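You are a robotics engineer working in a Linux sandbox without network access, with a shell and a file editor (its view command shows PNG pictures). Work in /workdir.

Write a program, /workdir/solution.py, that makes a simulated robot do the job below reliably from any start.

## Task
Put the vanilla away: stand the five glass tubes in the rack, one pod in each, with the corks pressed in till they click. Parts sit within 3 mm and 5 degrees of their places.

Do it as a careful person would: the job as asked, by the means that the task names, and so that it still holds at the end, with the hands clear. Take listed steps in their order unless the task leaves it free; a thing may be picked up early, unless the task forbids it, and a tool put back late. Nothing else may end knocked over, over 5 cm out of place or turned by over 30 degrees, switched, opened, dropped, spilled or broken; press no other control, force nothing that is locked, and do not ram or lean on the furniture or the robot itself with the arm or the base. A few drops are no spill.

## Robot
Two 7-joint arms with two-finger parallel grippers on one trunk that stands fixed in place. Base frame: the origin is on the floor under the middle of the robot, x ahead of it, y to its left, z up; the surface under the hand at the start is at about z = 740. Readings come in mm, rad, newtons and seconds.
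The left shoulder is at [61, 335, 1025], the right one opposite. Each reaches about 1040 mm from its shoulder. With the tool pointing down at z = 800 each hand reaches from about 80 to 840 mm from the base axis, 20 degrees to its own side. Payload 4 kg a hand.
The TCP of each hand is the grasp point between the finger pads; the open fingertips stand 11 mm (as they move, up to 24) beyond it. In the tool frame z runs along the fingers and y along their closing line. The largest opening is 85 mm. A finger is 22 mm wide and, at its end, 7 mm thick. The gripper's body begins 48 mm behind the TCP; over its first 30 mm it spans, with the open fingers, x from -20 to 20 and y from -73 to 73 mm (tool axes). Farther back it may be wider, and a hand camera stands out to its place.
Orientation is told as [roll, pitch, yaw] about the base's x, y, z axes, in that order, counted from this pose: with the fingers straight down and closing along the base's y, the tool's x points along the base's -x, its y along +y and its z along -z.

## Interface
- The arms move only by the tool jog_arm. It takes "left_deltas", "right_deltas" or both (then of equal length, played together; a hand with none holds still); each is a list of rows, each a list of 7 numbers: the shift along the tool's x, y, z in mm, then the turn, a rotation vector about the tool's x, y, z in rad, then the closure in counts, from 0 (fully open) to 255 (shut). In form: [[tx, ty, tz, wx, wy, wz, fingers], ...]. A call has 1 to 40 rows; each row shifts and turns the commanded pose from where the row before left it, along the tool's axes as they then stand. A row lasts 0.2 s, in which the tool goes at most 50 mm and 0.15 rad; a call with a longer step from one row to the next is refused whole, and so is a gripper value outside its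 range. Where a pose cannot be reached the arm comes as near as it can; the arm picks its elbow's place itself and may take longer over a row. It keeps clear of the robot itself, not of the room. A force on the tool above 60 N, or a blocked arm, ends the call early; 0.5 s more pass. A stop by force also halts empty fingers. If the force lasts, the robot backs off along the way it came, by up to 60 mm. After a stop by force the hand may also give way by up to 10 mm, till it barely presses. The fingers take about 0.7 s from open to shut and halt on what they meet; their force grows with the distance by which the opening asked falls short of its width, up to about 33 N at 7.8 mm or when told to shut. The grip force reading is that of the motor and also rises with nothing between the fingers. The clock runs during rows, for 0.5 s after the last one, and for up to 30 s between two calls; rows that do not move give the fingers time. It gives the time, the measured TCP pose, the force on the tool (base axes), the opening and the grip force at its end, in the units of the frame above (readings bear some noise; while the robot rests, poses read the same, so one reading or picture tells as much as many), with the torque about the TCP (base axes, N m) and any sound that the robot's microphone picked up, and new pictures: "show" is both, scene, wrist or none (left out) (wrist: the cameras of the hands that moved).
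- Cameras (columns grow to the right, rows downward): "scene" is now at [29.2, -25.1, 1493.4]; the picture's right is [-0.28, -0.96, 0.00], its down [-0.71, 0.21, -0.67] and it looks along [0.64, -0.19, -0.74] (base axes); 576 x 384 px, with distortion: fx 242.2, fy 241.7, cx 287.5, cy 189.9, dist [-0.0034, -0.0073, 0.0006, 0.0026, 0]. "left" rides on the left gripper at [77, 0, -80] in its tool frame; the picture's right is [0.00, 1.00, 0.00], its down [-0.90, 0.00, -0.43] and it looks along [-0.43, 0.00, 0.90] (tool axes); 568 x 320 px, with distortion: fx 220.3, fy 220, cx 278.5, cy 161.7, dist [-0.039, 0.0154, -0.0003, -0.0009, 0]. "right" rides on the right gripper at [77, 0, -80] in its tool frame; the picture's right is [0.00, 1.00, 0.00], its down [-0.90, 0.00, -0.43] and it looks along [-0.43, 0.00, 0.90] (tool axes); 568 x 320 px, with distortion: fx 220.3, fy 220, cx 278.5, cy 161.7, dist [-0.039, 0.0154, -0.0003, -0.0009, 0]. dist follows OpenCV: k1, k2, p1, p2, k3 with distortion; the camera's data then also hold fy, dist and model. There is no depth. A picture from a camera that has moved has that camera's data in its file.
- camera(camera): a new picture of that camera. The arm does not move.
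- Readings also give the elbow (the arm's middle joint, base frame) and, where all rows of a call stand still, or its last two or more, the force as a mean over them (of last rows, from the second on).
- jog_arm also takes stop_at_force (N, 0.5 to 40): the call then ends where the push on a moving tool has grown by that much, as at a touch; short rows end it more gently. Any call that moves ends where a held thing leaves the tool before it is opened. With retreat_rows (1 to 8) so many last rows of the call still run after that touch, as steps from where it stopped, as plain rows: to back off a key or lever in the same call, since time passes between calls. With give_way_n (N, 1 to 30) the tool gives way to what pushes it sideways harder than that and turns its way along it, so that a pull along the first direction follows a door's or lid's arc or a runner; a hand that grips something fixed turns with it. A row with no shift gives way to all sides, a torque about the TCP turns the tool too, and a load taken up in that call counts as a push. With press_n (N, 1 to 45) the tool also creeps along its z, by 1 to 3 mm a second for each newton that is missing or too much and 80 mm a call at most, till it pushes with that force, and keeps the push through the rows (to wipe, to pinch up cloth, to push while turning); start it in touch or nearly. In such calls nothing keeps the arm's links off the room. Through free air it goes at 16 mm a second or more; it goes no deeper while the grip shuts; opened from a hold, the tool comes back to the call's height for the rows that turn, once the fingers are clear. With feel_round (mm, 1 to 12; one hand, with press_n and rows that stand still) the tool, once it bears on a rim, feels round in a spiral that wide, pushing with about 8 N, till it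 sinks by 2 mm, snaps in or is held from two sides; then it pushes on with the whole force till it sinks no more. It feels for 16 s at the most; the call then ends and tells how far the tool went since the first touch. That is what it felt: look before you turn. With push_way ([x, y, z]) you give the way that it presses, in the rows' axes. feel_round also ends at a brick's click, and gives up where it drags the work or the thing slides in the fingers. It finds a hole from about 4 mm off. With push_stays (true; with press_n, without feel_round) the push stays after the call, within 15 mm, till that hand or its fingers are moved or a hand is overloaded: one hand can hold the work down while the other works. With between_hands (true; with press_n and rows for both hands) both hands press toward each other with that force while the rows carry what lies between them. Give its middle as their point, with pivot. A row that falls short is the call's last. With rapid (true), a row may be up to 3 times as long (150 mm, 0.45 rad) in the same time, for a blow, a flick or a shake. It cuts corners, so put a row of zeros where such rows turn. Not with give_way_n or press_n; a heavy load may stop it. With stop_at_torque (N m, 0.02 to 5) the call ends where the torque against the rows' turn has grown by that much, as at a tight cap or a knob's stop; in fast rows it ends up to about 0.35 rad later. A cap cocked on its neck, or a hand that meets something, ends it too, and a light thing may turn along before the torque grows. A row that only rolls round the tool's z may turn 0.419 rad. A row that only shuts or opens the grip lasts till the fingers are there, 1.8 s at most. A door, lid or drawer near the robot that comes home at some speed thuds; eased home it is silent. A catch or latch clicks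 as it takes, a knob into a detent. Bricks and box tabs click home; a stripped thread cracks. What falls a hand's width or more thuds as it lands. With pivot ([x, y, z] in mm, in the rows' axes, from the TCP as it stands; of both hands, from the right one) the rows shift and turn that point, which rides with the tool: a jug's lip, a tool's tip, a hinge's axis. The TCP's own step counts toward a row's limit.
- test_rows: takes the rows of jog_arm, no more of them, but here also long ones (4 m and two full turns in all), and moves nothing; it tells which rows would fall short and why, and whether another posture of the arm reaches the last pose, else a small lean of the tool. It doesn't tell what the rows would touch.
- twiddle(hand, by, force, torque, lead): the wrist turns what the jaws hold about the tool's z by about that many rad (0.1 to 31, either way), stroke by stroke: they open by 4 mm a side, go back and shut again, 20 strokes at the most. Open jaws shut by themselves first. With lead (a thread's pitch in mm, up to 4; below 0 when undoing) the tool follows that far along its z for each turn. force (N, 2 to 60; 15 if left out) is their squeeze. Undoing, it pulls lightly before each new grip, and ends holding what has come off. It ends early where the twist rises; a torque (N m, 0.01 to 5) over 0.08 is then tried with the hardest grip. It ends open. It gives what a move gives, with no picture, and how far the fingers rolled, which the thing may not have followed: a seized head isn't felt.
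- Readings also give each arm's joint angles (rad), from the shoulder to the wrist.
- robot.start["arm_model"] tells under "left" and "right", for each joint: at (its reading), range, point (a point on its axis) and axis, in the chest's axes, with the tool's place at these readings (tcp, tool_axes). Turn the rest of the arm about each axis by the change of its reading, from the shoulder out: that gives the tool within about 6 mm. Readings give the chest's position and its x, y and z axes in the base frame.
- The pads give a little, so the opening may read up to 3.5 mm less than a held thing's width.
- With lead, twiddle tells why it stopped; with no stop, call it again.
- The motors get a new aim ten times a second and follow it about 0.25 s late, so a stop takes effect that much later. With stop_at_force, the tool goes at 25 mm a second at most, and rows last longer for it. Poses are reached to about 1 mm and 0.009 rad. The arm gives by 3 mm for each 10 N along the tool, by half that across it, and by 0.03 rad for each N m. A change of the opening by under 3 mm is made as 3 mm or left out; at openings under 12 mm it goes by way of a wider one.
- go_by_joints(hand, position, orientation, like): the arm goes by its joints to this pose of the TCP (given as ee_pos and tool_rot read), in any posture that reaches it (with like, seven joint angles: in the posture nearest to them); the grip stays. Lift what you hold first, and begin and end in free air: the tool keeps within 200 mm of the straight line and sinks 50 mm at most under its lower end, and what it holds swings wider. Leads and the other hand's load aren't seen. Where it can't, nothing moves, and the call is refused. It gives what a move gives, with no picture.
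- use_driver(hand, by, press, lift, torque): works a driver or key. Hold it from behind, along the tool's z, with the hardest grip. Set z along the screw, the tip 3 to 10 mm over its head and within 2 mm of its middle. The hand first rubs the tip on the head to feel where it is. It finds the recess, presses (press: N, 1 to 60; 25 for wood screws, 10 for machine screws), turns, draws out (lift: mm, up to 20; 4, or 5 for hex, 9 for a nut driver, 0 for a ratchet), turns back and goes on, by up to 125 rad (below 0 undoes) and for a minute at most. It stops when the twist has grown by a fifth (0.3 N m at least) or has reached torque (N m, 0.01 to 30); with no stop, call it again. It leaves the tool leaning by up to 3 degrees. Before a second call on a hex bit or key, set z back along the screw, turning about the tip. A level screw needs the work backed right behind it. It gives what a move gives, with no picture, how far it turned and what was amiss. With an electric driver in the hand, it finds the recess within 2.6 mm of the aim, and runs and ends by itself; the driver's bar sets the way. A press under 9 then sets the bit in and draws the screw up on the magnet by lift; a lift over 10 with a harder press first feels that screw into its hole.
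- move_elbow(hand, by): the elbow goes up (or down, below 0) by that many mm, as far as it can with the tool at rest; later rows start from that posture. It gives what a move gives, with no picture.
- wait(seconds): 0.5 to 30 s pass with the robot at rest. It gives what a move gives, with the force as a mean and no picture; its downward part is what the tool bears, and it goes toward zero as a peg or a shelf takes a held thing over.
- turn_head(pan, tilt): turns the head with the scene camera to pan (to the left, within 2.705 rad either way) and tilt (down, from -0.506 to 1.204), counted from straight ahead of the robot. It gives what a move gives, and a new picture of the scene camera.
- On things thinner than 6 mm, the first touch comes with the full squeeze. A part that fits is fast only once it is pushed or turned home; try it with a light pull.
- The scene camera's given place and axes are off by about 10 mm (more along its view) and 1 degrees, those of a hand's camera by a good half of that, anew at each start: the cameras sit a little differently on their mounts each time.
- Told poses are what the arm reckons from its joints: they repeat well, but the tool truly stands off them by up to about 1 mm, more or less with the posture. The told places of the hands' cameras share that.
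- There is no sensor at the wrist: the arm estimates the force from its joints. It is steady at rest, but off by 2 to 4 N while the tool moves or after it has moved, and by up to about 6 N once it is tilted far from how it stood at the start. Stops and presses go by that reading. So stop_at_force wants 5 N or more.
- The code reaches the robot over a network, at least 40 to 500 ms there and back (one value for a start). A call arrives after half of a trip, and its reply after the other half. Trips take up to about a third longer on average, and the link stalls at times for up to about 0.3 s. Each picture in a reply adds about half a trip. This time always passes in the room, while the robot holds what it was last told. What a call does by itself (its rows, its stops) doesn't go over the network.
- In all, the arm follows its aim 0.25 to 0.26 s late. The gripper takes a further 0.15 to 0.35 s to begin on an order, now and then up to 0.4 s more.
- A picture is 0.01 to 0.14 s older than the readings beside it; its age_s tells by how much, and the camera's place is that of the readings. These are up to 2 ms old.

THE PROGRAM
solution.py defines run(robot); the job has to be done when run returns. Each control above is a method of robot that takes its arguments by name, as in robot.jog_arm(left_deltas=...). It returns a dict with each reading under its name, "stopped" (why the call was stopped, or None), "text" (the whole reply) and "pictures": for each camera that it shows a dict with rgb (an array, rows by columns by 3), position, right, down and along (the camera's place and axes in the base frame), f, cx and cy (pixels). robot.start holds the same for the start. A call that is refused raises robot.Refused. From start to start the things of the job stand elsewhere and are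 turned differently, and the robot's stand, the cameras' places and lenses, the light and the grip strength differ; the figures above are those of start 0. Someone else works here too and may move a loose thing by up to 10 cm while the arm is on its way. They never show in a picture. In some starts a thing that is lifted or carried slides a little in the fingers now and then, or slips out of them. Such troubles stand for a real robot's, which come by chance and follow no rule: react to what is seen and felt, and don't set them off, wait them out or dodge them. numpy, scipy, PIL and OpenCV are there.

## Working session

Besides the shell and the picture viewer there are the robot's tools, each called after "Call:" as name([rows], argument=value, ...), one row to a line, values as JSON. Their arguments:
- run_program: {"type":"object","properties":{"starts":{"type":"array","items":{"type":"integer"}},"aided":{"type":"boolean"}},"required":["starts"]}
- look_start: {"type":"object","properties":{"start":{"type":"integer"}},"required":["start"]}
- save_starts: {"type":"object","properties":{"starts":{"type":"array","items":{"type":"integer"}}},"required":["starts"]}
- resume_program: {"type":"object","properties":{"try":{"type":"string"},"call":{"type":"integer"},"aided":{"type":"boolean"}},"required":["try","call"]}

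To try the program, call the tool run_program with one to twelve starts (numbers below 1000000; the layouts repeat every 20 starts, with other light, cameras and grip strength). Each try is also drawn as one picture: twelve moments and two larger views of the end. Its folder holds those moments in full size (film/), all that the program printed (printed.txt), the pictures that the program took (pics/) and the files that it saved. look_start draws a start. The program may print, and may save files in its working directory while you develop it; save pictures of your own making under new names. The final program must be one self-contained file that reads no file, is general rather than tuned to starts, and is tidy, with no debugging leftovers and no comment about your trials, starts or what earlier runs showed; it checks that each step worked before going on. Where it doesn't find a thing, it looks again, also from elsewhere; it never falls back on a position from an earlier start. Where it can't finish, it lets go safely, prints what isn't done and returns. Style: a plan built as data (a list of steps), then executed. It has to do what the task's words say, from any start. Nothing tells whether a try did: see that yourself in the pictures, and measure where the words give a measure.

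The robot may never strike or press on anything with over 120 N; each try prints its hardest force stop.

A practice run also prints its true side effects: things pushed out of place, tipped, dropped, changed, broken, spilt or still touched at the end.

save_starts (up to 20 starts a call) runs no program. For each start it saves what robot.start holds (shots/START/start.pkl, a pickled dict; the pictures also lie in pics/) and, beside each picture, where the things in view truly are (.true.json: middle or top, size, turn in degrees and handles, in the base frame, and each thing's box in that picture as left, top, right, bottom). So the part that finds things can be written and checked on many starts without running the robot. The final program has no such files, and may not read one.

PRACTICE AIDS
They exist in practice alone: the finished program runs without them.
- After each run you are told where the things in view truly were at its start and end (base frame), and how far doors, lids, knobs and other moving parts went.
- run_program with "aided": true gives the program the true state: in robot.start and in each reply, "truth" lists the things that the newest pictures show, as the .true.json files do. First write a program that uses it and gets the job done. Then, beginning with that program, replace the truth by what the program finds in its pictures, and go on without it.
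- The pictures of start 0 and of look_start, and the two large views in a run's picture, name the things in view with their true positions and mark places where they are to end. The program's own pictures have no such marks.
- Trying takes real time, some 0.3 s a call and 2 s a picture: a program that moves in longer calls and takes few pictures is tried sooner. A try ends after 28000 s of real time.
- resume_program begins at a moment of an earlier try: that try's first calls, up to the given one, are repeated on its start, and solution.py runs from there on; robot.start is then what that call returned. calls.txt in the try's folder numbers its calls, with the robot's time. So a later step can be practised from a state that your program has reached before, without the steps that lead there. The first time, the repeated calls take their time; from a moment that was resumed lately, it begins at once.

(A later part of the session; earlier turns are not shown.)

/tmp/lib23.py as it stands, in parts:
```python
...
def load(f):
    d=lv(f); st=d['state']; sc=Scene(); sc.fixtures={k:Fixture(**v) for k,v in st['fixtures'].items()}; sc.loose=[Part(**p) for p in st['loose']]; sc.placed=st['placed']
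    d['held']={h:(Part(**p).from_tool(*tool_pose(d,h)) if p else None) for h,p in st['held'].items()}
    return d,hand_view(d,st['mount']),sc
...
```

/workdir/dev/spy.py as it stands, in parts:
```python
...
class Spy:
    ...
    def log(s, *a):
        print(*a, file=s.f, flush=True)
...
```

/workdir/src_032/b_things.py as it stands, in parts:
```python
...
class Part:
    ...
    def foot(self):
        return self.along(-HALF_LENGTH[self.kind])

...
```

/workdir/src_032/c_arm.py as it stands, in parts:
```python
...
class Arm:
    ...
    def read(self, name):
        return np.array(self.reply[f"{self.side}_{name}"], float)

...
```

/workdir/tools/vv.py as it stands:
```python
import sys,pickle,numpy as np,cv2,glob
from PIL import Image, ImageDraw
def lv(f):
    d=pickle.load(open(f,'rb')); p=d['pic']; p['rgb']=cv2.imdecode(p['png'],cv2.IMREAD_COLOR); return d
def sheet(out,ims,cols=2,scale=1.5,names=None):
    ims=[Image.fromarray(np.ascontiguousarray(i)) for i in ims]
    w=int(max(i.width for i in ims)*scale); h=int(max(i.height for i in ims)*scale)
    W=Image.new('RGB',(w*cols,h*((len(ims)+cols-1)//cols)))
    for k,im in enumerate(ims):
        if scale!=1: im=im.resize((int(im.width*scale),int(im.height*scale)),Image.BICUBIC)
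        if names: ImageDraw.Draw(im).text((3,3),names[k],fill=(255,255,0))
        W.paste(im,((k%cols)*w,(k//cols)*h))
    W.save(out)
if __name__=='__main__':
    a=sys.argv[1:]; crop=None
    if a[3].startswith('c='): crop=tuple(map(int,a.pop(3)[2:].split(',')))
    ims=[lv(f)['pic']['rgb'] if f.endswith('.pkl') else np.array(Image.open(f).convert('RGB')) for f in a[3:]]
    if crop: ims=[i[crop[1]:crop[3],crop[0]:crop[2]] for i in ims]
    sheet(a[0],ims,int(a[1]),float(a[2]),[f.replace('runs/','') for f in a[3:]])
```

Call:
run_program(starts=[40,41,42,43,44,45,46,47,48,49,50,52], aided=true)

```text
start 40: the simulator could not run this start; take another

start 41: the simulator could not run this start; take another

start 42: the simulator could not run this start; take another

start 43: the simulator could not run this start; take another

start 44: the simulator could not run this start; take another

start 45: the simulator could not run this start; take another

start 46: the program ran to its end; ended at 1197 s after 753 calls; force stops 0; side effects: none; picture: runs/033_start46/film.png
truly, at the start (base frame, mm): tube rack middle [622.0, -42.0, 784.0], turned -101.0 degrees; glass tube middle [590.0, 377.0, 766.0], turned -82.0 degrees; whole vanilla pod middle [642.0, -240.0, 764.0], turned -92.0 degrees; glass tube middle [598.0, 322.0, 766.0], turned -82.0 degrees; whole vanilla pod middle [640.0, -288.0, 764.0], turned -92.0 degrees; glass tube middle [605.0, 266.0, 766.0], turned -82.0 degrees; whole vanilla pod middle [639.0, -336.0, 764.0], turned -92.0 degrees; glass tube middle [613.0, 211.0, 766.0], turned -82.0 degrees; whole vanilla pod middle [637.0, -384.0, 764.0], turned -92.0 degrees; glass tube middle [620.0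, 155.0, 766.0], turned -82.0 degrees; whole vanilla pod middle [636.0, -432.0, 764.0], turned -92.0 degrees; cork stopper middle [517.0, 50.0, 753.0], turned -54.0 degrees; cork stopper middle [493.0, -223.0, 763.0], turned -78.0 degrees; cork stopper middle [457.0, -374.0, 753.0], turned -6.0 degrees; cork stopper middle [525.0, -506.0, 753.0], turned -128.0 degrees; cork stopper middle [702.0, -513.0, 753.0], turned 36.0 degrees
truly, at the end (base frame, mm): tube rack middle [622.0, -42.0, 784.0], turned -101.0 degrees; glass tube middle [604.0, -136.0, 838.0], turned -147.0 degrees; whole vanilla pod middle [641.0, 49.0, 829.0], turned -57.0 degrees; glass tube middle [632.0, 6.0, 838.0], turned -147.0 degrees; whole vanilla pod middle [623.0, -46.0, 829.0], turned -57.0 degrees; glass tube middle [613.0, -89.0, 838.0], turned -149.0 degrees; whole vanilla pod middle [612.0, -93.0, 829.0], turned -56.0 degrees; glass tube middle [642.0, 52.0, 838.0], turned -147.0 degrees; whole vanilla pod middle [603.0, -140.0, 829.0], turned -48.0 degrees; glass tube middle [623.0, -42.0, 838.0], turned -147.0 degrees; whole vanilla pod middle [631.0, 2.0, 829.0], turned -61.0 degrees; cork stopper middle [613.0, -89.0, 920.0], turned -110.0 degrees; cork stopper middle [632.0, 6.0, 920.0], turned 5.0 degrees; cork stopper middle [604.0, -136.0, 920.0], turned 27.0 degrees; cork stopper middle [642.0, 52.0, 920.0], turned -94.0 degrees; cork stopper middle [623.0, -42.0, 920.0], turned 70.0 degrees
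   [call 483] set a cork in tube 1: the cork has been moved
All five tubes are filled and corked.
calls 753 time 1197.4 cpu 143

start 47: the simulator could not run this start; take another

start 48: the program ran to its end; ended at 1151 s after 755 calls; force stops 0; side effects: none; picture: runs/033_start48/film.png
truly, at the start (base frame, mm): tube rack middle [601.0, -38.0, 784.0], turned -95.0 degrees; glass tube middle [592.0, 383.0, 766.0], turned -89.0 degrees; whole vanilla pod middle [632.0, -258.0, 764.0], turned -93.0 degrees; glass tube middle [594.0, 327.0, 766.0], turned -89.0 degrees; whole vanilla pod middle [629.0, -306.0, 764.0], turned -93.0 degrees; glass tube middle [595.0, 271.0, 766.0], turned -89.0 degrees; whole vanilla pod middle [627.0, -354.0, 764.0], turned -93.0 degrees; glass tube middle [596.0, 215.0, 766.0], turned -89.0 degrees; whole vanilla pod middle [625.0, -402.0, 764.0], turned -93.0 degrees; glass tube middle [598.0, 159.0, 766.0], turned -89.0 degrees; whole vanilla pod middle [623.0, -449.0, 764.0], turned -93.0 degrees; cork stopper middle [481.0, -487.0, 753.0], turned -38.0 degrees; cork stopper middle [425.0, -44.0, 753.0], turned 22.0 degrees; cork stopper middle [694.0, -187.0, 753.0], turned -84.0 degrees; cork stopper middle [473.0, -233.0, 763.0], turned 78.0 degrees; cork stopper middle [414.0, -170.0, 753.0], turned -104.0 degrees
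truly, at the end (base frame, mm): tube rack middle [601.0, -38.0, 784.0], turned -95.0 degrees; glass tube middle [610.0, 58.0, 838.0], turned -143.0 degrees; whole vanilla pod middle [610.0, 54.0, 829.0], turned -52.0 degrees; glass tube middle [597.0, -86.0, 838.0], turned -140.0 degrees; whole vanilla pod middle [605.0, 7.0, 829.0], turned -53.0 degrees; glass tube middle [605.0, 10.0, 838.0], turned -142.0 degrees; whole vanilla pod middle [592.0, -138.0, 829.0], turned -53.0 degrees; glass tube middle [601.0, -38.0, 838.0], turned -141.0 degrees; whole vanilla pod middle [596.0, -90.0, 829.0], turned -52.0 degrees; glass tube middle [592.0, -134.0, 838.0], turned -144.0 degrees; whole vanilla pod middle [601.0, -42.0, 829.0], turned -50.0 degrees; cork stopper middle [597.0, -86.0, 920.0], turned -61.0 degrees; cork stopper middle [601.0, -38.0, 920.0], turned 62.0 degrees; cork stopper middle [605.0, 10.0, 920.0], turned -44.0 degrees; cork stopper middle [592.0, -134.0, 920.0], turned 118.0 degrees; cork stopper middle [610.0, 58.0, 920.0], turned -64.0 degrees
   [call 497] set a cork in tube 1: the cork has been moved
All five tubes are filled and corked.
calls 755 time 1150.6 cpu 144

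start 49: the simulator could not run this start; take another

start 50: the program ran to its end; ended at 1200 s after 790 calls; force stops 0; side effects: none; picture: runs/033_start50/film.png
truly, at the start (base frame, mm): tube rack middle [540.0, -54.0, 784.0], turned -89.0 degrees; glass tube middle [561.0, 380.0, 766.0], turned -81.0 degrees; whole vanilla pod middle [604.0, -248.0, 764.0], turned -91.0 degrees; glass tube middle [570.0, 324.0, 766.0], turned -81.0 degrees; whole vanilla pod middle [604.0, -296.0, 764.0], turned -91.0 degrees; glass tube middle [579.0, 269.0, 766.0], turned -81.0 degrees; whole vanilla pod middle [603.0, -344.0, 764.0], turned -91.0 degrees; glass tube middle [588.0, 214.0, 766.0], turned -81.0 degrees; whole vanilla pod middle [602.0, -392.0, 764.0], turned -91.0 degrees; glass tube middle [597.0, 158.0, 766.0], turned -81.0 degrees; whole vanilla pod middle [601.0, -440.0, 764.0], turned -91.0 degrees; cork stopper middle [496.0, -336.0, 763.0], turned -38.0 degrees; cork stopper middle [628.0, -163.0, 753.0], turned -97.0 degrees; cork stopper middle [422.0, -332.0, 753.0], turned -81.0 degrees; cork stopper middle [436.0, -174.0, 753.0], turned -21.0 degrees; cork stopper middle [423.0, -513.0, 753.0], turned 23.0 degrees
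truly, at the end (base frame, mm): tube rack middle [540.0, -54.0, 784.0], turned -89.0 degrees; glass tube middle [540.0, -5.0, 838.0], turned -138.0 degrees; whole vanilla pod middle [544.0, -153.0, 829.0], turned -35.0 degrees; glass tube middle [540.0, -102.0, 838.0], turned -137.0 degrees; whole vanilla pod middle [542.0, -106.0, 829.0], turned -38.0 degrees; glass tube middle [540.0, -54.0, 838.0], turned -137.0 degrees; whole vanilla pod middle [541.0, -58.0, 829.0], turned -37.0 degrees; glass tube middle [540.0, 43.0, 838.0], turned -143.0 degrees; whole vanilla pod middle [544.0, -8.0, 829.0], turned -38.0 degrees; glass tube middle [541.0, -150.0, 838.0], turned -133.0 degrees; whole vanilla pod middle [540.0, 38.0, 829.0], turned -46.0 degrees; cork stopper middle [541.0, -150.0, 920.0], turned 8.0 degrees; cork stopper middle [540.0, 43.0, 920.0], turned -81.0 degrees; cork stopper middle [540.0, -102.0, 920.0], turned -35.0 degrees; cork stopper middle [540.0, -5.0, 920.0], turned 24.0 degrees; cork stopper middle [540.0, -54.0, 920.0], turned 69.0 degrees
   [call 65] find the rack and the parts: the rack was not found
   [call 116] find the rack and the parts: the rack was not found
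All five tubes are filled and corked.
calls 790 time 1199.5 cpu 142

start 52: the program ran to its end; ended at 1109 s after 644 calls; force stops 0; side effects: none; picture: runs/033_start52/film.png
truly, at the start (base frame, mm): tube rack middle [540.0, -38.0, 784.0], turned -93.0 degrees; glass tube middle [619.0, 387.0, 766.0], turned -102.0 degrees; whole vanilla pod middle [604.0, -256.0, 764.0], turned -77.0 degrees; glass tube middle [607.0, 333.0, 766.0], turned -102.0 degrees; whole vanilla pod middle [615.0, -303.0, 764.0], turned -77.0 degrees; glass tube middle [595.0, 278.0, 766.0], turned -102.0 degrees; whole vanilla pod middle [625.0, -350.0, 764.0], turned -77.0 degrees; glass tube middle [583.0, 223.0, 766.0], turned -102.0 degrees; whole vanilla pod middle [636.0, -396.0, 764.0], turned -77.0 degrees; glass tube middle [572.0, 168.0, 766.0], turned -102.0 degrees; whole vanilla pod middle [647.0, -443.0, 764.0], turned -77.0 degrees; cork stopper middle [475.0, -363.0, 763.0], turned -116.0 degrees; cork stopper middle [655.0, -111.0, 753.0], turned -93.0 degrees; cork stopper middle [426.0, -302.0, 753.0], turned 37.0 degrees; cork stopper middle [486.0, -308.0, 763.0], turned -19.0 degrees; cork stopper middle [549.0, -517.0, 753.0], turned -151.0 degrees
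truly, at the end (base frame, mm): tube rack middle [540.0, -38.0, 784.0], turned -93.0 degrees; glass tube middle [537.0, -85.0, 838.0], turned -140.0 degrees; whole vanilla pod middle [540.0, -42.0, 829.0], turned -39.0 degrees; glass tube middle [535.0, -133.0, 838.0], turned -141.0 degrees; whole vanilla pod middle [538.0, -136.0, 829.0], turned -38.0 degrees; glass tube middle [545.0, 58.0, 838.0], turned -137.0 degrees; whole vanilla pod middle [541.0, -88.0, 829.0], turned -40.0 degrees; glass tube middle [542.0, 10.0, 838.0], turned -138.0 degrees; whole vanilla pod middle [543.0, 6.0, 829.0], turned -38.0 degrees; glass tube middle [539.0, -38.0, 838.0], turned -141.0 degrees; whole vanilla pod middle [544.0, 55.0, 829.0], turned -48.0 degrees; cork stopper middle [535.0, -133.0, 920.0], turned -75.0 degrees; cork stopper middle [542.0, 10.0, 920.0], turned -58.0 degrees; cork stopper middle [539.0, -38.0, 920.0], turned 78.0 degrees; cork stopper middle [537.0, -85.0, 920.0], turned 23.0 degrees; cork stopper middle [545.0, 58.0, 920.0], turned 162.0 degrees
All five tubes are filled and corked.
calls 644 time 1109.0 cpu 120
```

```bash
cd /workdir; ls runs | grep 033; cat > /tmp/podtime2.py <<'EOF'
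import pickle, glob, sys, numpy as np, math, re
for d in sys.argv[1:]:
    hist={}
    sets=re.findall(r'LEANSET (.*)',open(d+'/log.txt').read())
    print(d,sets)
    for f in sorted(glob.glob(d+'/v*.pkl')):
        v=pickle.load(open(f,'rb')); T=v['truth'] or []
        tubes=[t for t in T if t['name']=='glass tube' and abs(t['centre'][2]-838)<2]
        for p in T:
            if 'pod' in p['name'] and (abs(p['centre'][2]-829)<2 or v['tag']=='prerelease' and p['centre'][2]>880) and tubes:
                t=min(tubes,key=lambda t:np.hypot(*(np.array(t['centre'])-p['centre'])[:2]))
                o=np.array(p['centre'])-t['centre']
                if np.hypot(*o[:2])>12: continue
                key=min(hist,key=lambda k:abs(k-t['centre'][1]),default=None)
                if key is None or abs(key-t['centre'][1])>15: key=t['centre'][1]; hist[key]=[]
                a=math.radians(p['yaw']); b=o[0]*math.cos(a)+o[1]*math.sin(a); l=-o[0]*math.sin(a)+o[1]*math.cos(a)
                s=f"{'H' if p['centre'][2]>880 else ''}(b{b:.0f} l{l:.0f} t{p['tilt']} y{p['yaw']:.0f})"
                if not hist[key] or hist[key][-1][1]!=s: hist[key].append((int(v['readings']['time_s']),s))
    for k,h in hist.items(): print('  ',k,' '.join(f'{t}:{s}' for t,s in h))
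EOF
python /tmp/podtime2.py runs/033_start{46,48,50,52}; grep -n "FIT find_fixture\|TROUBLE\|CAL" runs/033_start50/log.txt | head -20; grep -h "heard" runs/033_start*/printed.txt
```

```text
033_start40
033_start41
033_start42
033_start43
033_start44
033_start45
033_start46
033_start47
033_start48
033_start49
033_start50
033_start52
runs/033_start46 ['4 4.0 -1.0', '3 5.0 -2.5', '2 5.0 -1.0', '1 3.6 0.0', '0 4.5 -2.0']
   52.0 526:H(b-1 l1 t5 y-56) 531:(b4 l-1 t4 y-57) 578:(b3 l-2 t5 y-57) 1192:(b2 l-2 t5 y-57)
   6.0 573:H(b1 l1 t6 y-56) 578:(b4 l-1 t4 y-59) 730:(b3 l-3 t5 y-59) 917:(b3 l-2 t5 y-59) 1120:(b2 l-2 t5 y-61) 1192:(b3 l-3 t5 y-61)
   -42.0 623:H(b-2 l1 t6 y-57) 628:(b3 l-2 t5 y-57) 1017:(b4 l-1 t5 y-57) 1120:(b3 l-2 t5 y-57)
   -88.0 677:H(b-1 l1 t5 y-56) 683:(b4 l-1 t4 y-56) 730:(b3 l-2 t4 y-56) 970:(b3 l-3 t5 y-57) 1192:(b3 l-3 t5 y-56)
   -136.0 725:H(b1 l1 t5 y-46) 730:(b2 l-3 t5 y-47) 917:(b2 l-3 t5 y-48)
runs/033_start48 ['4 5.0 -2.5', '3 5.0 -1.0', '2 3.6 0.0', '1 4.5 -2.0', '0 4.0 -1.0']
   58.0 502:H(b0 l0 t6 y-50) 507:(b4 l-2 t4 y-51) 1081:(b3 l-3 t4 y-51) 1145:(b3 l-2 t4 y-52)
   11.0 557:H(b-0 l1 t6 y-50) 562:(b4 l-2 t5 y-53) 1081:(b2 l-2 t6 y-53)
   -37.0 607:H(b1 l2 t5 y-50) 612:(b4 l-2 t5 y-50) 927:(b3 l-3 t5 y-50)
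   -86.0 658:H(b-1 l-0 t5 y-50) 663:(b4 l-2 t3 y-51) 976:(b3 l-3 t4 y-52)
   -133.0 708:H(b-1 l-1 t5 y-50) 713:(b3 l-3 t4 y-53) 927:(b3 l-2 t4 y-53) 1025:(b4 l-3 t4 y-53) 1081:(b3 l-2 t4 y-53)
runs/033_start50 ['4 4.5 -2.0', '3 4.0 -1.0', '2 5.0 -2.5', '1 5.0 -1.0', '0 3.6 0.0']
   42.0 685:H(b0 l0 t5 y-44) 691:(b5 l-1 t3 y-46) 906:(b3 l-3 t4 y-46) 1186:(b4 l-3 t4 y-46)
   -5.0 746:H(b0 l-2 t5 y-34) 752:(b4 l1 t2 y-38) 848:(b4 l2 t2 y-38) 853:(b4 l1 t2 y-38) 906:(b5 l-3 t2 y-38) 1016:(b4 l-2 t2 y-38) 1118:(b4 l-1 t2 y-38) 1186:(b5 l0 t2 y-38)
   -53.0 798:H(b-0 l-1 t6 y-35) 803:(b4 l-2 t3 y-37) 906:(b2 l-3 t5 y-37) 1068:(b3 l-3 t4 y-37)
   -101.0 848:H(b-0 l-1 t6 y-34) 853:(b2 l-3 t4 y-36) 906:(b3 l-3 t3 y-38) 1016:(b4 l-2 t3 y-38)
   -150.0 901:H(b-2 l-0 t5 y-35) 906:(b4 l1 t3 y-33) 956:(b4 l-1 t3 y-34) 1118:(b4 l-1 t3 y-35)
runs/033_start52 ['4 5.0 -2.5', '3 5.0 -1.0', '2 3.6 0.0', '1 4.5 -2.0', '0 4.0 -1.0']
   58.0 538:H(b-0 l1 t5 y-48) 544:(b3 l-3 t5 y-48) 1103:(b2 l-3 t5 y-48)
   10.0 598:H(b0 l1 t6 y-38) 604:(b3 l-3 t5 y-38)
   -38.0 659:H(b2 l1 t5 y-38) 664:(b2 l-3 t5 y-38) 957:(b3 l-2 t5 y-39)
   -85.0 716:H(b3 l-0 t6 y-38) 722:(b4 l-0 t3 y-40) 903:(b5 l0 t3 y-40)
   -133.0 775:H(b2 l0 t5 y-38) 781:(b5 l-3 t3 y-38) 835:(b4 l-1 t2 y-38)
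67:FIT find_fixture rack 0.20 [538.5 -53.5 740. ]  err [-1.5  0.5] -1.1
68:TROUBLE Setback the rack was not found
120:FIT find_fixture rack 0.18 [542.1 -55.5 740. ]  err [ 2.1 -1.5] 0.7
121:TROUBLE Setback the rack was not found
166:FIT find_fixture rack 0.22 [540.5 -52.8 740. ]  err [0.5 1.2] -1.6
198:CAL [4.81, -3.56, -2.57, -0.14, 0.82, 0.5] 0.49 err [-0.2  0.3] -0.3 4
230:CAL [0.28, 7.84, -4.72, 0.32, -0.06, 0.55] 0.50 err [-0.2  0.2] -0.4 4
231:FIT find_fixture rack 0.46 [539.9 -53.8 740. ]  err [-0.1  0.2] -0.4
232:FIT find_fixture table 0.63 [699.2 -39.7 740. ]  
233:FIT find_fixture board 0.36 [ 563. -342.  740.]  
234:FIT find_fixture tray 0.40 [578.8 268.7 740. ]  
235:FIT find_fixture card 0.58 [773.5 -57.2 740. ]  
```

```bash
cd /workdir && cat > /tmp/rest.py <<'EOF'
# stable rests of the bowed pod (yaw fixed or free) for each foot place: maximise the lean of the mass centre over the foot
import numpy as np, math
s=np.linspace(-67,67,68); r=np.interp(s,(-67,-60,-50,-30,30,50,60,67),(1.2,2.2,3.5,4.3,4.3,3.5,2.2,1.2))
cx=-3.4*(s**2/67**2-0.1); a=np.linspace(0,2*np.pi,24,endpoint=False)
PX=(cx[:,None]+r[:,None]*np.cos(a)).ravel(); PY=(0.6*r[:,None]*np.sin(a)).ravel(); H=np.repeat(s+67,len(a))
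com=(cx*r*r).sum()/(r*r).sum(); e=cx[0]; RIN=9.7
print('com',com,'end',e)
def limit(f,phi):
    lo,hi=0,0.2; d=np.array([math.cos(phi),math.sin(phi)])
    def ok(t): return np.hypot(f[0]+PX-e+H*t*d[0],f[1]+PY+H*t*d[1]).max()<=RIN
    if not ok(0): return None
    for _ in range(18):
        m=(lo+hi)/2
        if ok(m): lo=m
        else: hi=m
    return lo*d
for fb in (-6,-5,-4,-3,-2,-1,0,1,1.8):
  for fl in (0,1.5,3,-1.5,-3):
    f=np.array([fb,fl],float); ph=np.radians(np.arange(0,360,4)); T=[limit(f,p) for p in ph]
    if T[0] is None: continue
    T=np.array(T); E=np.hypot(67*T[:,0]+com-e,67*T[:,1]); out=[]
    for i in range(len(ph)):
        if E[i]>=E[i-1] and E[i]>E[(i+1)%len(ph)] and E[i]>=max(E[(i+k)%len(ph)] for k in range(-3,4)) and T[i,1]<=1e-9:
            c=f+[-e,0]+67*T[i]; out.append(f"c({c[0]:.1f},{c[1]:.1f}) r{np.hypot(*c):.1f} tilt{math.degrees(np.hypot(*T[i])):.1f}")
    print(f"foot({fb},{fl}) origin {np.hypot(fb-e,fl):.1f}:",' | '.join(out))
EOF
python /tmp/rest.py
```

```text
com -0.4296722522127185 end -3.06
foot(-6,0) origin 2.9: c(3.1,0.0) r3.1 tilt5.1
foot(-6,1.5) origin 3.3: c(2.9,-0.6) r3.0 tilt5.4
foot(-6,3) origin 4.2: c(2.6,-1.0) r2.8 tilt5.9
foot(-6,-1.5) origin 3.3: 
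foot(-6,-3) origin 4.2: 
foot(-5,0) origin 1.9: c(3.4,0.0) r3.4 tilt4.5
foot(-5,1.5) origin 2.5: c(3.1,-1.2) r3.3 tilt4.9
foot(-5,3) origin 3.6: c(2.7,-1.5) r3.1 tilt5.5
foot(-5,-1.5) origin 2.5: 
foot(-5,-3) origin 3.6: 
foot(-4,0) origin 0.9: c(3.7,0.0) r3.7 tilt4.0
foot(-4,1.5) origin 1.8: c(3.0,-2.3) r3.7 tilt4.6
foot(-4,3) origin 3.1: c(2.9,-1.9) r3.4 tilt5.3
foot(-4,-1.5) origin 1.8: 
foot(-4,-3) origin 3.1: 
foot(-3,0) origin 0.1: c(3.9,-1.1) r4.1 tilt3.4
foot(-3,1.5) origin 1.5: c(2.9,-2.8) r4.1 tilt4.4
foot(-3,3) origin 3.0: c(3.0,-2.1) r3.7 tilt5.1
foot(-3,-1.5) origin 1.5: 
foot(-3,-3) origin 3.0: 
foot(-2,0) origin 1.1: c(4.2,-1.1) r4.4 tilt2.9
foot(-2,1.5) origin 1.8: c(2.9,-3.2) r4.3 tilt4.3
foot(-2,3) origin 3.2: c(3.2,-2.3) r4.0 tilt4.9
foot(-2,-1.5) origin 1.8: 
foot(-2,-3) origin 3.2: 
foot(-1,0) origin 2.1: c(2.8,-4.1) r5.0 tilt3.6
foot(-1,1.5) origin 2.5: c(2.9,-3.4) r4.5 tilt4.3
foot(-1,3) origin 3.6: c(3.4,-2.5) r4.2 tilt4.8
foot(-1,-1.5) origin 2.5: 
foot(-1,-3) origin 3.6: 
foot(0,0) origin 3.1: c(2.9,-4.2) r5.1 tilt3.6
foot(0,1.5) origin 3.4: c(3.2,-3.5) r4.8 tilt4.3
foot(0,3) origin 4.3: c(3.3,-2.8) r4.3 tilt5.0
foot(0,-1.5) origin 3.4: c(2.9,-4.7) r5.5 tilt2.7
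foot(0,-3) origin 4.3: 
foot(1,0) origin 4.1: c(3.0,-4.3) r5.3 tilt3.8
foot(1,1.5) origin 4.3: c(3.1,-3.7) r4.8 tilt4.5
foot(1,3) origin 5.0: c(3.4,-2.9) r4.5 tilt5.1
foot(1,-1.5) origin 4.3: c(3.0,-4.9) r5.7 tilt3.0
foot(1,-3) origin 5.0: c(2.6,-5.6) r6.1 tilt2.5
foot(1.8,0) origin 4.9: c(3.1,-4.4) r5.3 tilt4.0
foot(1.8,1.5) origin 5.1: c(3.6,-3.6) r5.1 tilt4.5
foot(1.8,-1.5) origin 5.1: c(2.8,-5.0) r5.8 tilt3.5
```

```bash
cd /workdir && cat tools/lib.py | head -60; python - <<'EOF'
import pickle,glob
for f in sorted(glob.glob('/workdir/runs/033_start52/v*prerelease*'))[:1]+sorted(glob.glob('/workdir/runs/033_start52/v*witness*'))[-2:]:
    v=pickle.load(open(f,'rb')); print(f)
    for t in v['truth']:
        if t['centre'][2]>800: print('  ',t)
EOF
```

```text
import sys,glob,json,time,os; sys.path.insert(0,'/workdir/tools')
from vv import *
for _f in sorted(glob.glob('/workdir/src/[a-w]_*.py')): exec(compile(open(_f).read(),_f,'exec'))
np.set_printoptions(suppress=True,precision=2,linewidth=200)
RUNS=[2,3,4,5,7,8,9,10,11,12,13]
def files(n,pat): return sorted(glob.glob(f'/workdir/runs/008_start{n}/v*_{pat}.pkl'))
def true_rack(d):
    t=[t for t in d['truth'] if t['name']=='tube rack'][0]; return Fixture('rack',at_height(t['centre'],TABLE),t['yaw']+90)
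def draw(view,edges_list,scale=3,crop=None,gain=None):
    im=view.rgb.copy(); 
    if crop is not None: x0,y0,x1,y1=crop; im=im[y0:y1,x0:x1]
    else: x0=y0=0
    if gain is None: gain=min(2.5,230/np.percentile(im,98))
    im=cv2.resize(np.clip(im*gain,0,255).astype(np.uint8),None,fx=scale,fy=scale,interpolation=cv2.INTER_CUBIC)
    for e,col in edges_list:
        for p in view.project(e[:,0] if e.ndim==3 else e):
            q=(p-[x0,y0]+.5)*scale-.5
            if np.abs(q).max()<5000: cv2.circle(im,(int(round(q[0]*8)),int(round(q[1]*8))),9,col,-1,cv2.LINE_AA,3)
    return im
def around(view,P,r):
    u,v=view.project(np.array(P,float)); u=int(np.clip(u,r,view.size[0]-r)); v=int(np.clip(v,r,view.size[1]-r)); return (u-r,v-r,u+r,v+r)
def tool_pose(d,side):
    r=d['readings']; return np.array(r[side+'_ee_pos']),Rotation.from_euler('xyz',r[side+'_tool_rot']).as_matrix()@TOOL_AT_REST
def mounts(): return pickle.load(open('/workdir/out/mounts.pkl','rb'))
def plane_img(v,o,u,w,ur,wr,res):
    a=np.arange(ur[0],ur[1],res); b=np.arange(wr[0],wr[1],res)
    return lookup(v.rgb,v.project(np.array(o,float)+a[None,:,None]*u+b[:,None,None]*w))
def gridded(im,ur,vr,res,step=10,gain=None):
    if gain is None: gain=230/np.percentile(im,99)
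    im=np.ascontiguousarray(np.clip(im*gain,0,255).astype(np.uint8))
    for u in range(int(np.ceil(ur[0]/step))*step,int(np.ceil(ur[1])),step):
        x=int(round((u-ur[0])/res)); im[:,x:x+1][::4]=(0,255,255); cv2.putText(im,str(u),(x+1,10),0,0.36,(255,255,0))
    for v in range(int(np.ceil(vr[0]/step))*step,int(np.ceil(vr[1])),step):
        y=int(round((v-vr[0])/res)); im[y:y+1,::4]=(0,255,255); cv2.putText(im,str(v),(1,y-1),0,0.36,(255,255,0))
    return im
def hand_view(d,mount=np.zeros(6)):
    return View(d['pic'],d['cam'],tool_pose(d,d['cam']),d['readings'][d['cam']+'_width'],mount)
KIND = {'glass tube': 'tube', 'whole vanilla pod': 'pod', 'cork stopper': 'cork'}
def true_parts(d,kind=None):
    out=[]
    for t in d['truth']:
        k=KIND.get(t['name'])
        if k and kind in (None,k):
            c=np.array(t['centre']); a=math.radians(t['tilt']); c[2]=np.mean(t['foot_top_z']); out.append((k,c,heading(t['yaw']+90)*math.sin(a)+UP*math.cos(a),t))
    return out
def tp(P):
    k,c,a,t=P; return Part.resting(k,c,t['yaw']+90,t['tilt'])
def fit_part(P,views,spread,reaches=(3,3,2,2,1.2,1.2,.8,.8)):
    seen=[v.sees(P.edges(v.eye)[:,0],[P]) for v in views]
    x=align(views,lambda x:[P.shifted(x).edges(v.eye)[s] for v,s in zip(views,seen)],spread,reaches); Q=P.shifted(x)
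    return Q,x,[float(v.support(Q.edges(v.eye)[s]).mean()) for v,s in zip(views,seen)]
def rfiles(run,pat='*'): return sorted(glob.glob(f'/workdir/runs/{run}/v{pat}.pkl'))
def load(f):
    d=lv(f); st=d['state']; sc=Scene(); sc.fixtures={k:Fixture(**v) for k,v in st['fixtures'].items()}; sc.loose=[Part(**p) for p in st['loose']]; sc.placed=st['placed']
    d['held']={h:(Part(**p).from_tool(*tool_pose(d,h)) if p else None) for h,p in st['held'].items()}
    return d,hand_view(d,st['mount']),sc
def seen_edges(t,v,solids=()):
    e=t.edges(v.eye); return e[v.sees(e[:,0],[t,*solids])]
/workdir/runs/033_start52/v0308_prerelease_right.pkl
   {'name': 'glass tube', 'centre': [537.0, -85.0, 838.0], 'size': [24.0, 23.0, 160.0], 'yaw': -138.0, 'tilt': 0, 'foot_top_z': [758.0, 918.0]}
   {'name': 'glass tube', 'centre': [534.0, -133.0, 838.0], 'size': [24.0, 23.0, 160.0], 'yaw': -139.0, 'tilt': 0, 'foot_top_z': [758.0, 918.0]}
   {'name': 'glass tube', 'centre': [544.0, 58.0, 838.0], 'size': [24.0, 23.0, 160.0], 'yaw': -139.0, 'tilt': 0, 'foot_top_z': [758.0, 918.0]}
   {'name': 'glass tube', 'centre': [542.0, 10.0, 838.0], 'size': [24.0, 23.0, 160.0], 'yaw': -139.0, 'tilt': 0, 'foot_top_z': [758.0, 918.0]}
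   {'name': 'glass tube', 'centre': [539.0, -38.0, 838.0], 'size': [24.0, 23.0, 160.0], 'yaw': -139.0, 'tilt': 0, 'foot_top_z': [758.0, 918.0]}
   {'name': 'whole vanilla pod', 'centre': [545.0, 59.0, 903.0], 'size': [9.0, 5.0, 134.0], 'yaw': -48.0, 'tilt': 5, 'foot_top_z': [836.0, 970.0]}
/workdir/runs/033_start52/v0456_witness_left.pkl
   {'name': 'glass tube', 'centre': [537.0, -85.0, 838.0], 'size': [24.0, 23.0, 160.0], 'yaw': -140.0, 'tilt': 0, 'foot_top_z': [758.0, 918.0]}
   {'name': 'whole vanilla pod', 'centre': [539.0, -42.0, 829.0], 'size': [9.0, 5.0, 134.0], 'yaw': -38.0, 'tilt': 5, 'foot_top_z': [762.0, 896.0]}
   {'name': 'glass tube', 'centre': [535.0, -133.0, 838.0], 'size': [24.0, 23.0, 160.0], 'yaw': -141.0, 'tilt': 0, 'foot_top_z': [758.0, 918.0]}
   {'name': 'whole vanilla pod', 'centre': [537.0, -138.0, 829.0], 'size': [9.0, 5.0, 134.0], 'yaw': -38.0, 'tilt': 3, 'foot_top_z': [762.0, 896.0]}
   {'name': 'glass tube', 'centre': [545.0, 58.0, 838.0], 'size': [24.0, 23.0, 160.0], 'yaw': -137.0, 'tilt': 0, 'foot_top_z': [758.0, 918.0]}
   {'name': 'whole vanilla pod', 'centre': [540.0, -88.0, 829.0], 'size': [9.0, 5.0, 134.0], 'yaw': -40.0, 'tilt': 3, 'foot_top_z': [762.0, 896.0]}
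   {'name': 'glass tube', 'centre': [542.0, 10.0, 838.0], 'size': [24.0, 23.0, 160.0], 'yaw': -138.0, 'tilt': 0, 'foot_top_z': [758.0, 918.0]}
   {'name': 'whole vanilla pod', 'centre': [543.0, 6.0, 829.0], 'size': [9.0, 5.0, 134.0], 'yaw': -38.0, 'tilt': 5, 'foot_top_z': [762.0, 896.0]}
   {'name': 'glass tube', 'centre': [539.0, -38.0, 838.0], 'size': [24.0, 23.0, 160.0], 'yaw': -140.0, 'tilt': 0, 'foot_top_z': [758.0, 918.0]}
   {'name': 'whole vanilla pod', 'centre': [545.0, 54.0, 829.0], 'size': [9.0, 5.0, 134.0], 'yaw': -48.0, 'tilt': 5, 'foot_top_z': [762.0, 896.0]}
/workdir/runs/033_start52/v0643_witness_right.pkl
   {'name': 'glass tube', 'centre': [537.0, -85.0, 838.0], 'size': [24.0, 23.0, 160.0], 'yaw': -140.0, 'tilt': 0, 'foot_top_z': [758.0, 918.0]}
   {'name': 'whole vanilla pod', 'centre': [540.0, -42.0, 829.0], 'size': [9.0, 5.0, 134.0], 'yaw': -39.0, 'tilt': 5, 'foot_top_z': [762.0, 896.0]}
   {'name': 'glass tube', 'centre': [535.0, -133.0, 838.0], 'size': [24.0, 23.0, 160.0], 'yaw': -141.0, 'tilt': 0, 'foot_top_z': [758.0, 918.0]}
   {'name': 'whole vanilla pod', 'centre': [538.0, -136.0, 829.0], 'size': [9.0, 5.0, 134.0], 'yaw': -38.0, 'tilt': 2, 'foot_top_z': [762.0, 896.0]}
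   {'name': 'glass tube', 'centre': [545.0, 58.0, 838.0], 'size': [24.0, 23.0, 160.0], 'yaw': -137.0, 'tilt': 0, 'foot_top_z': [758.0, 918.0]}
   {'name': 'whole vanilla pod', 'centre': [541.0, -88.0, 829.0], 'size': [9.0, 5.0, 134.0], 'yaw': -40.0, 'tilt': 3, 'foot_top_z': [762.0, 896.0]}
   {'name': 'glass tube', 'centre': [542.0, 10.0, 838.0], 'size': [24.0, 23.0, 160.0], 'yaw': -138.0, 'tilt': 0, 'foot_top_z': [758.0, 918.0]}
   {'name': 'whole vanilla pod', 'centre': [543.0, 6.0, 829.0], 'size': [9.0, 5.0, 134.0], 'yaw': -38.0, 'tilt': 5, 'foot_top_z': [762.0, 896.0]}
   {'name': 'glass tube', 'centre': [539.0, -38.0, 838.0], 'size': [24.0, 23.0, 160.0], 'yaw': -141.0, 'tilt': 0, 'foot_top_z': [758.0, 918.0]}
   {'name': 'whole vanilla pod', 'centre': [544.0, 55.0, 829.0], 'size': [9.0, 5.0, 134.0], 'yaw': -48.0, 'tilt': 5, 'foot_top_z': [762.0, 896.0]}
   {'name': 'cork stopper', 'centre': [535.0, -133.0, 920.0], 'size': [27.0, 27.0, 27.0], 'yaw': -75.0, 'tilt': 0, 'foot_top_z': [906.0, 933.0]}
   {'name': 'cork stopper', 'centre': [542.0, 10.0, 920.0], 'size': [27.0, 27.0, 27.0], 'yaw': -58.0, 'tilt': 0, 'foot_top_z': [906.0, 933.0]}
   {'name': 'cork stopper', 'centre': [539.0, -38.0, 920.0], 'size': [27.0, 27.0, 27.0], 'yaw': 78.0, 'tilt': 0, 'foot_top_z': [906.0, 933.0]}
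   {'name': 'cork stopper', 'centre': [537.0, -85.0, 920.0], 'size': [27.0, 27.0, 27.0], 'yaw': 23.0, 'tilt': 0, 'foot_top_z': [906.0, 933.0]}
   {'name': 'cork stopper', 'centre': [545.0, 58.0, 920.0], 'size': [27.0, 27.0, 27.0], 'yaw': 162.0, 'tilt': 0, 'foot_top_z': [906.0, 933.0]}
```

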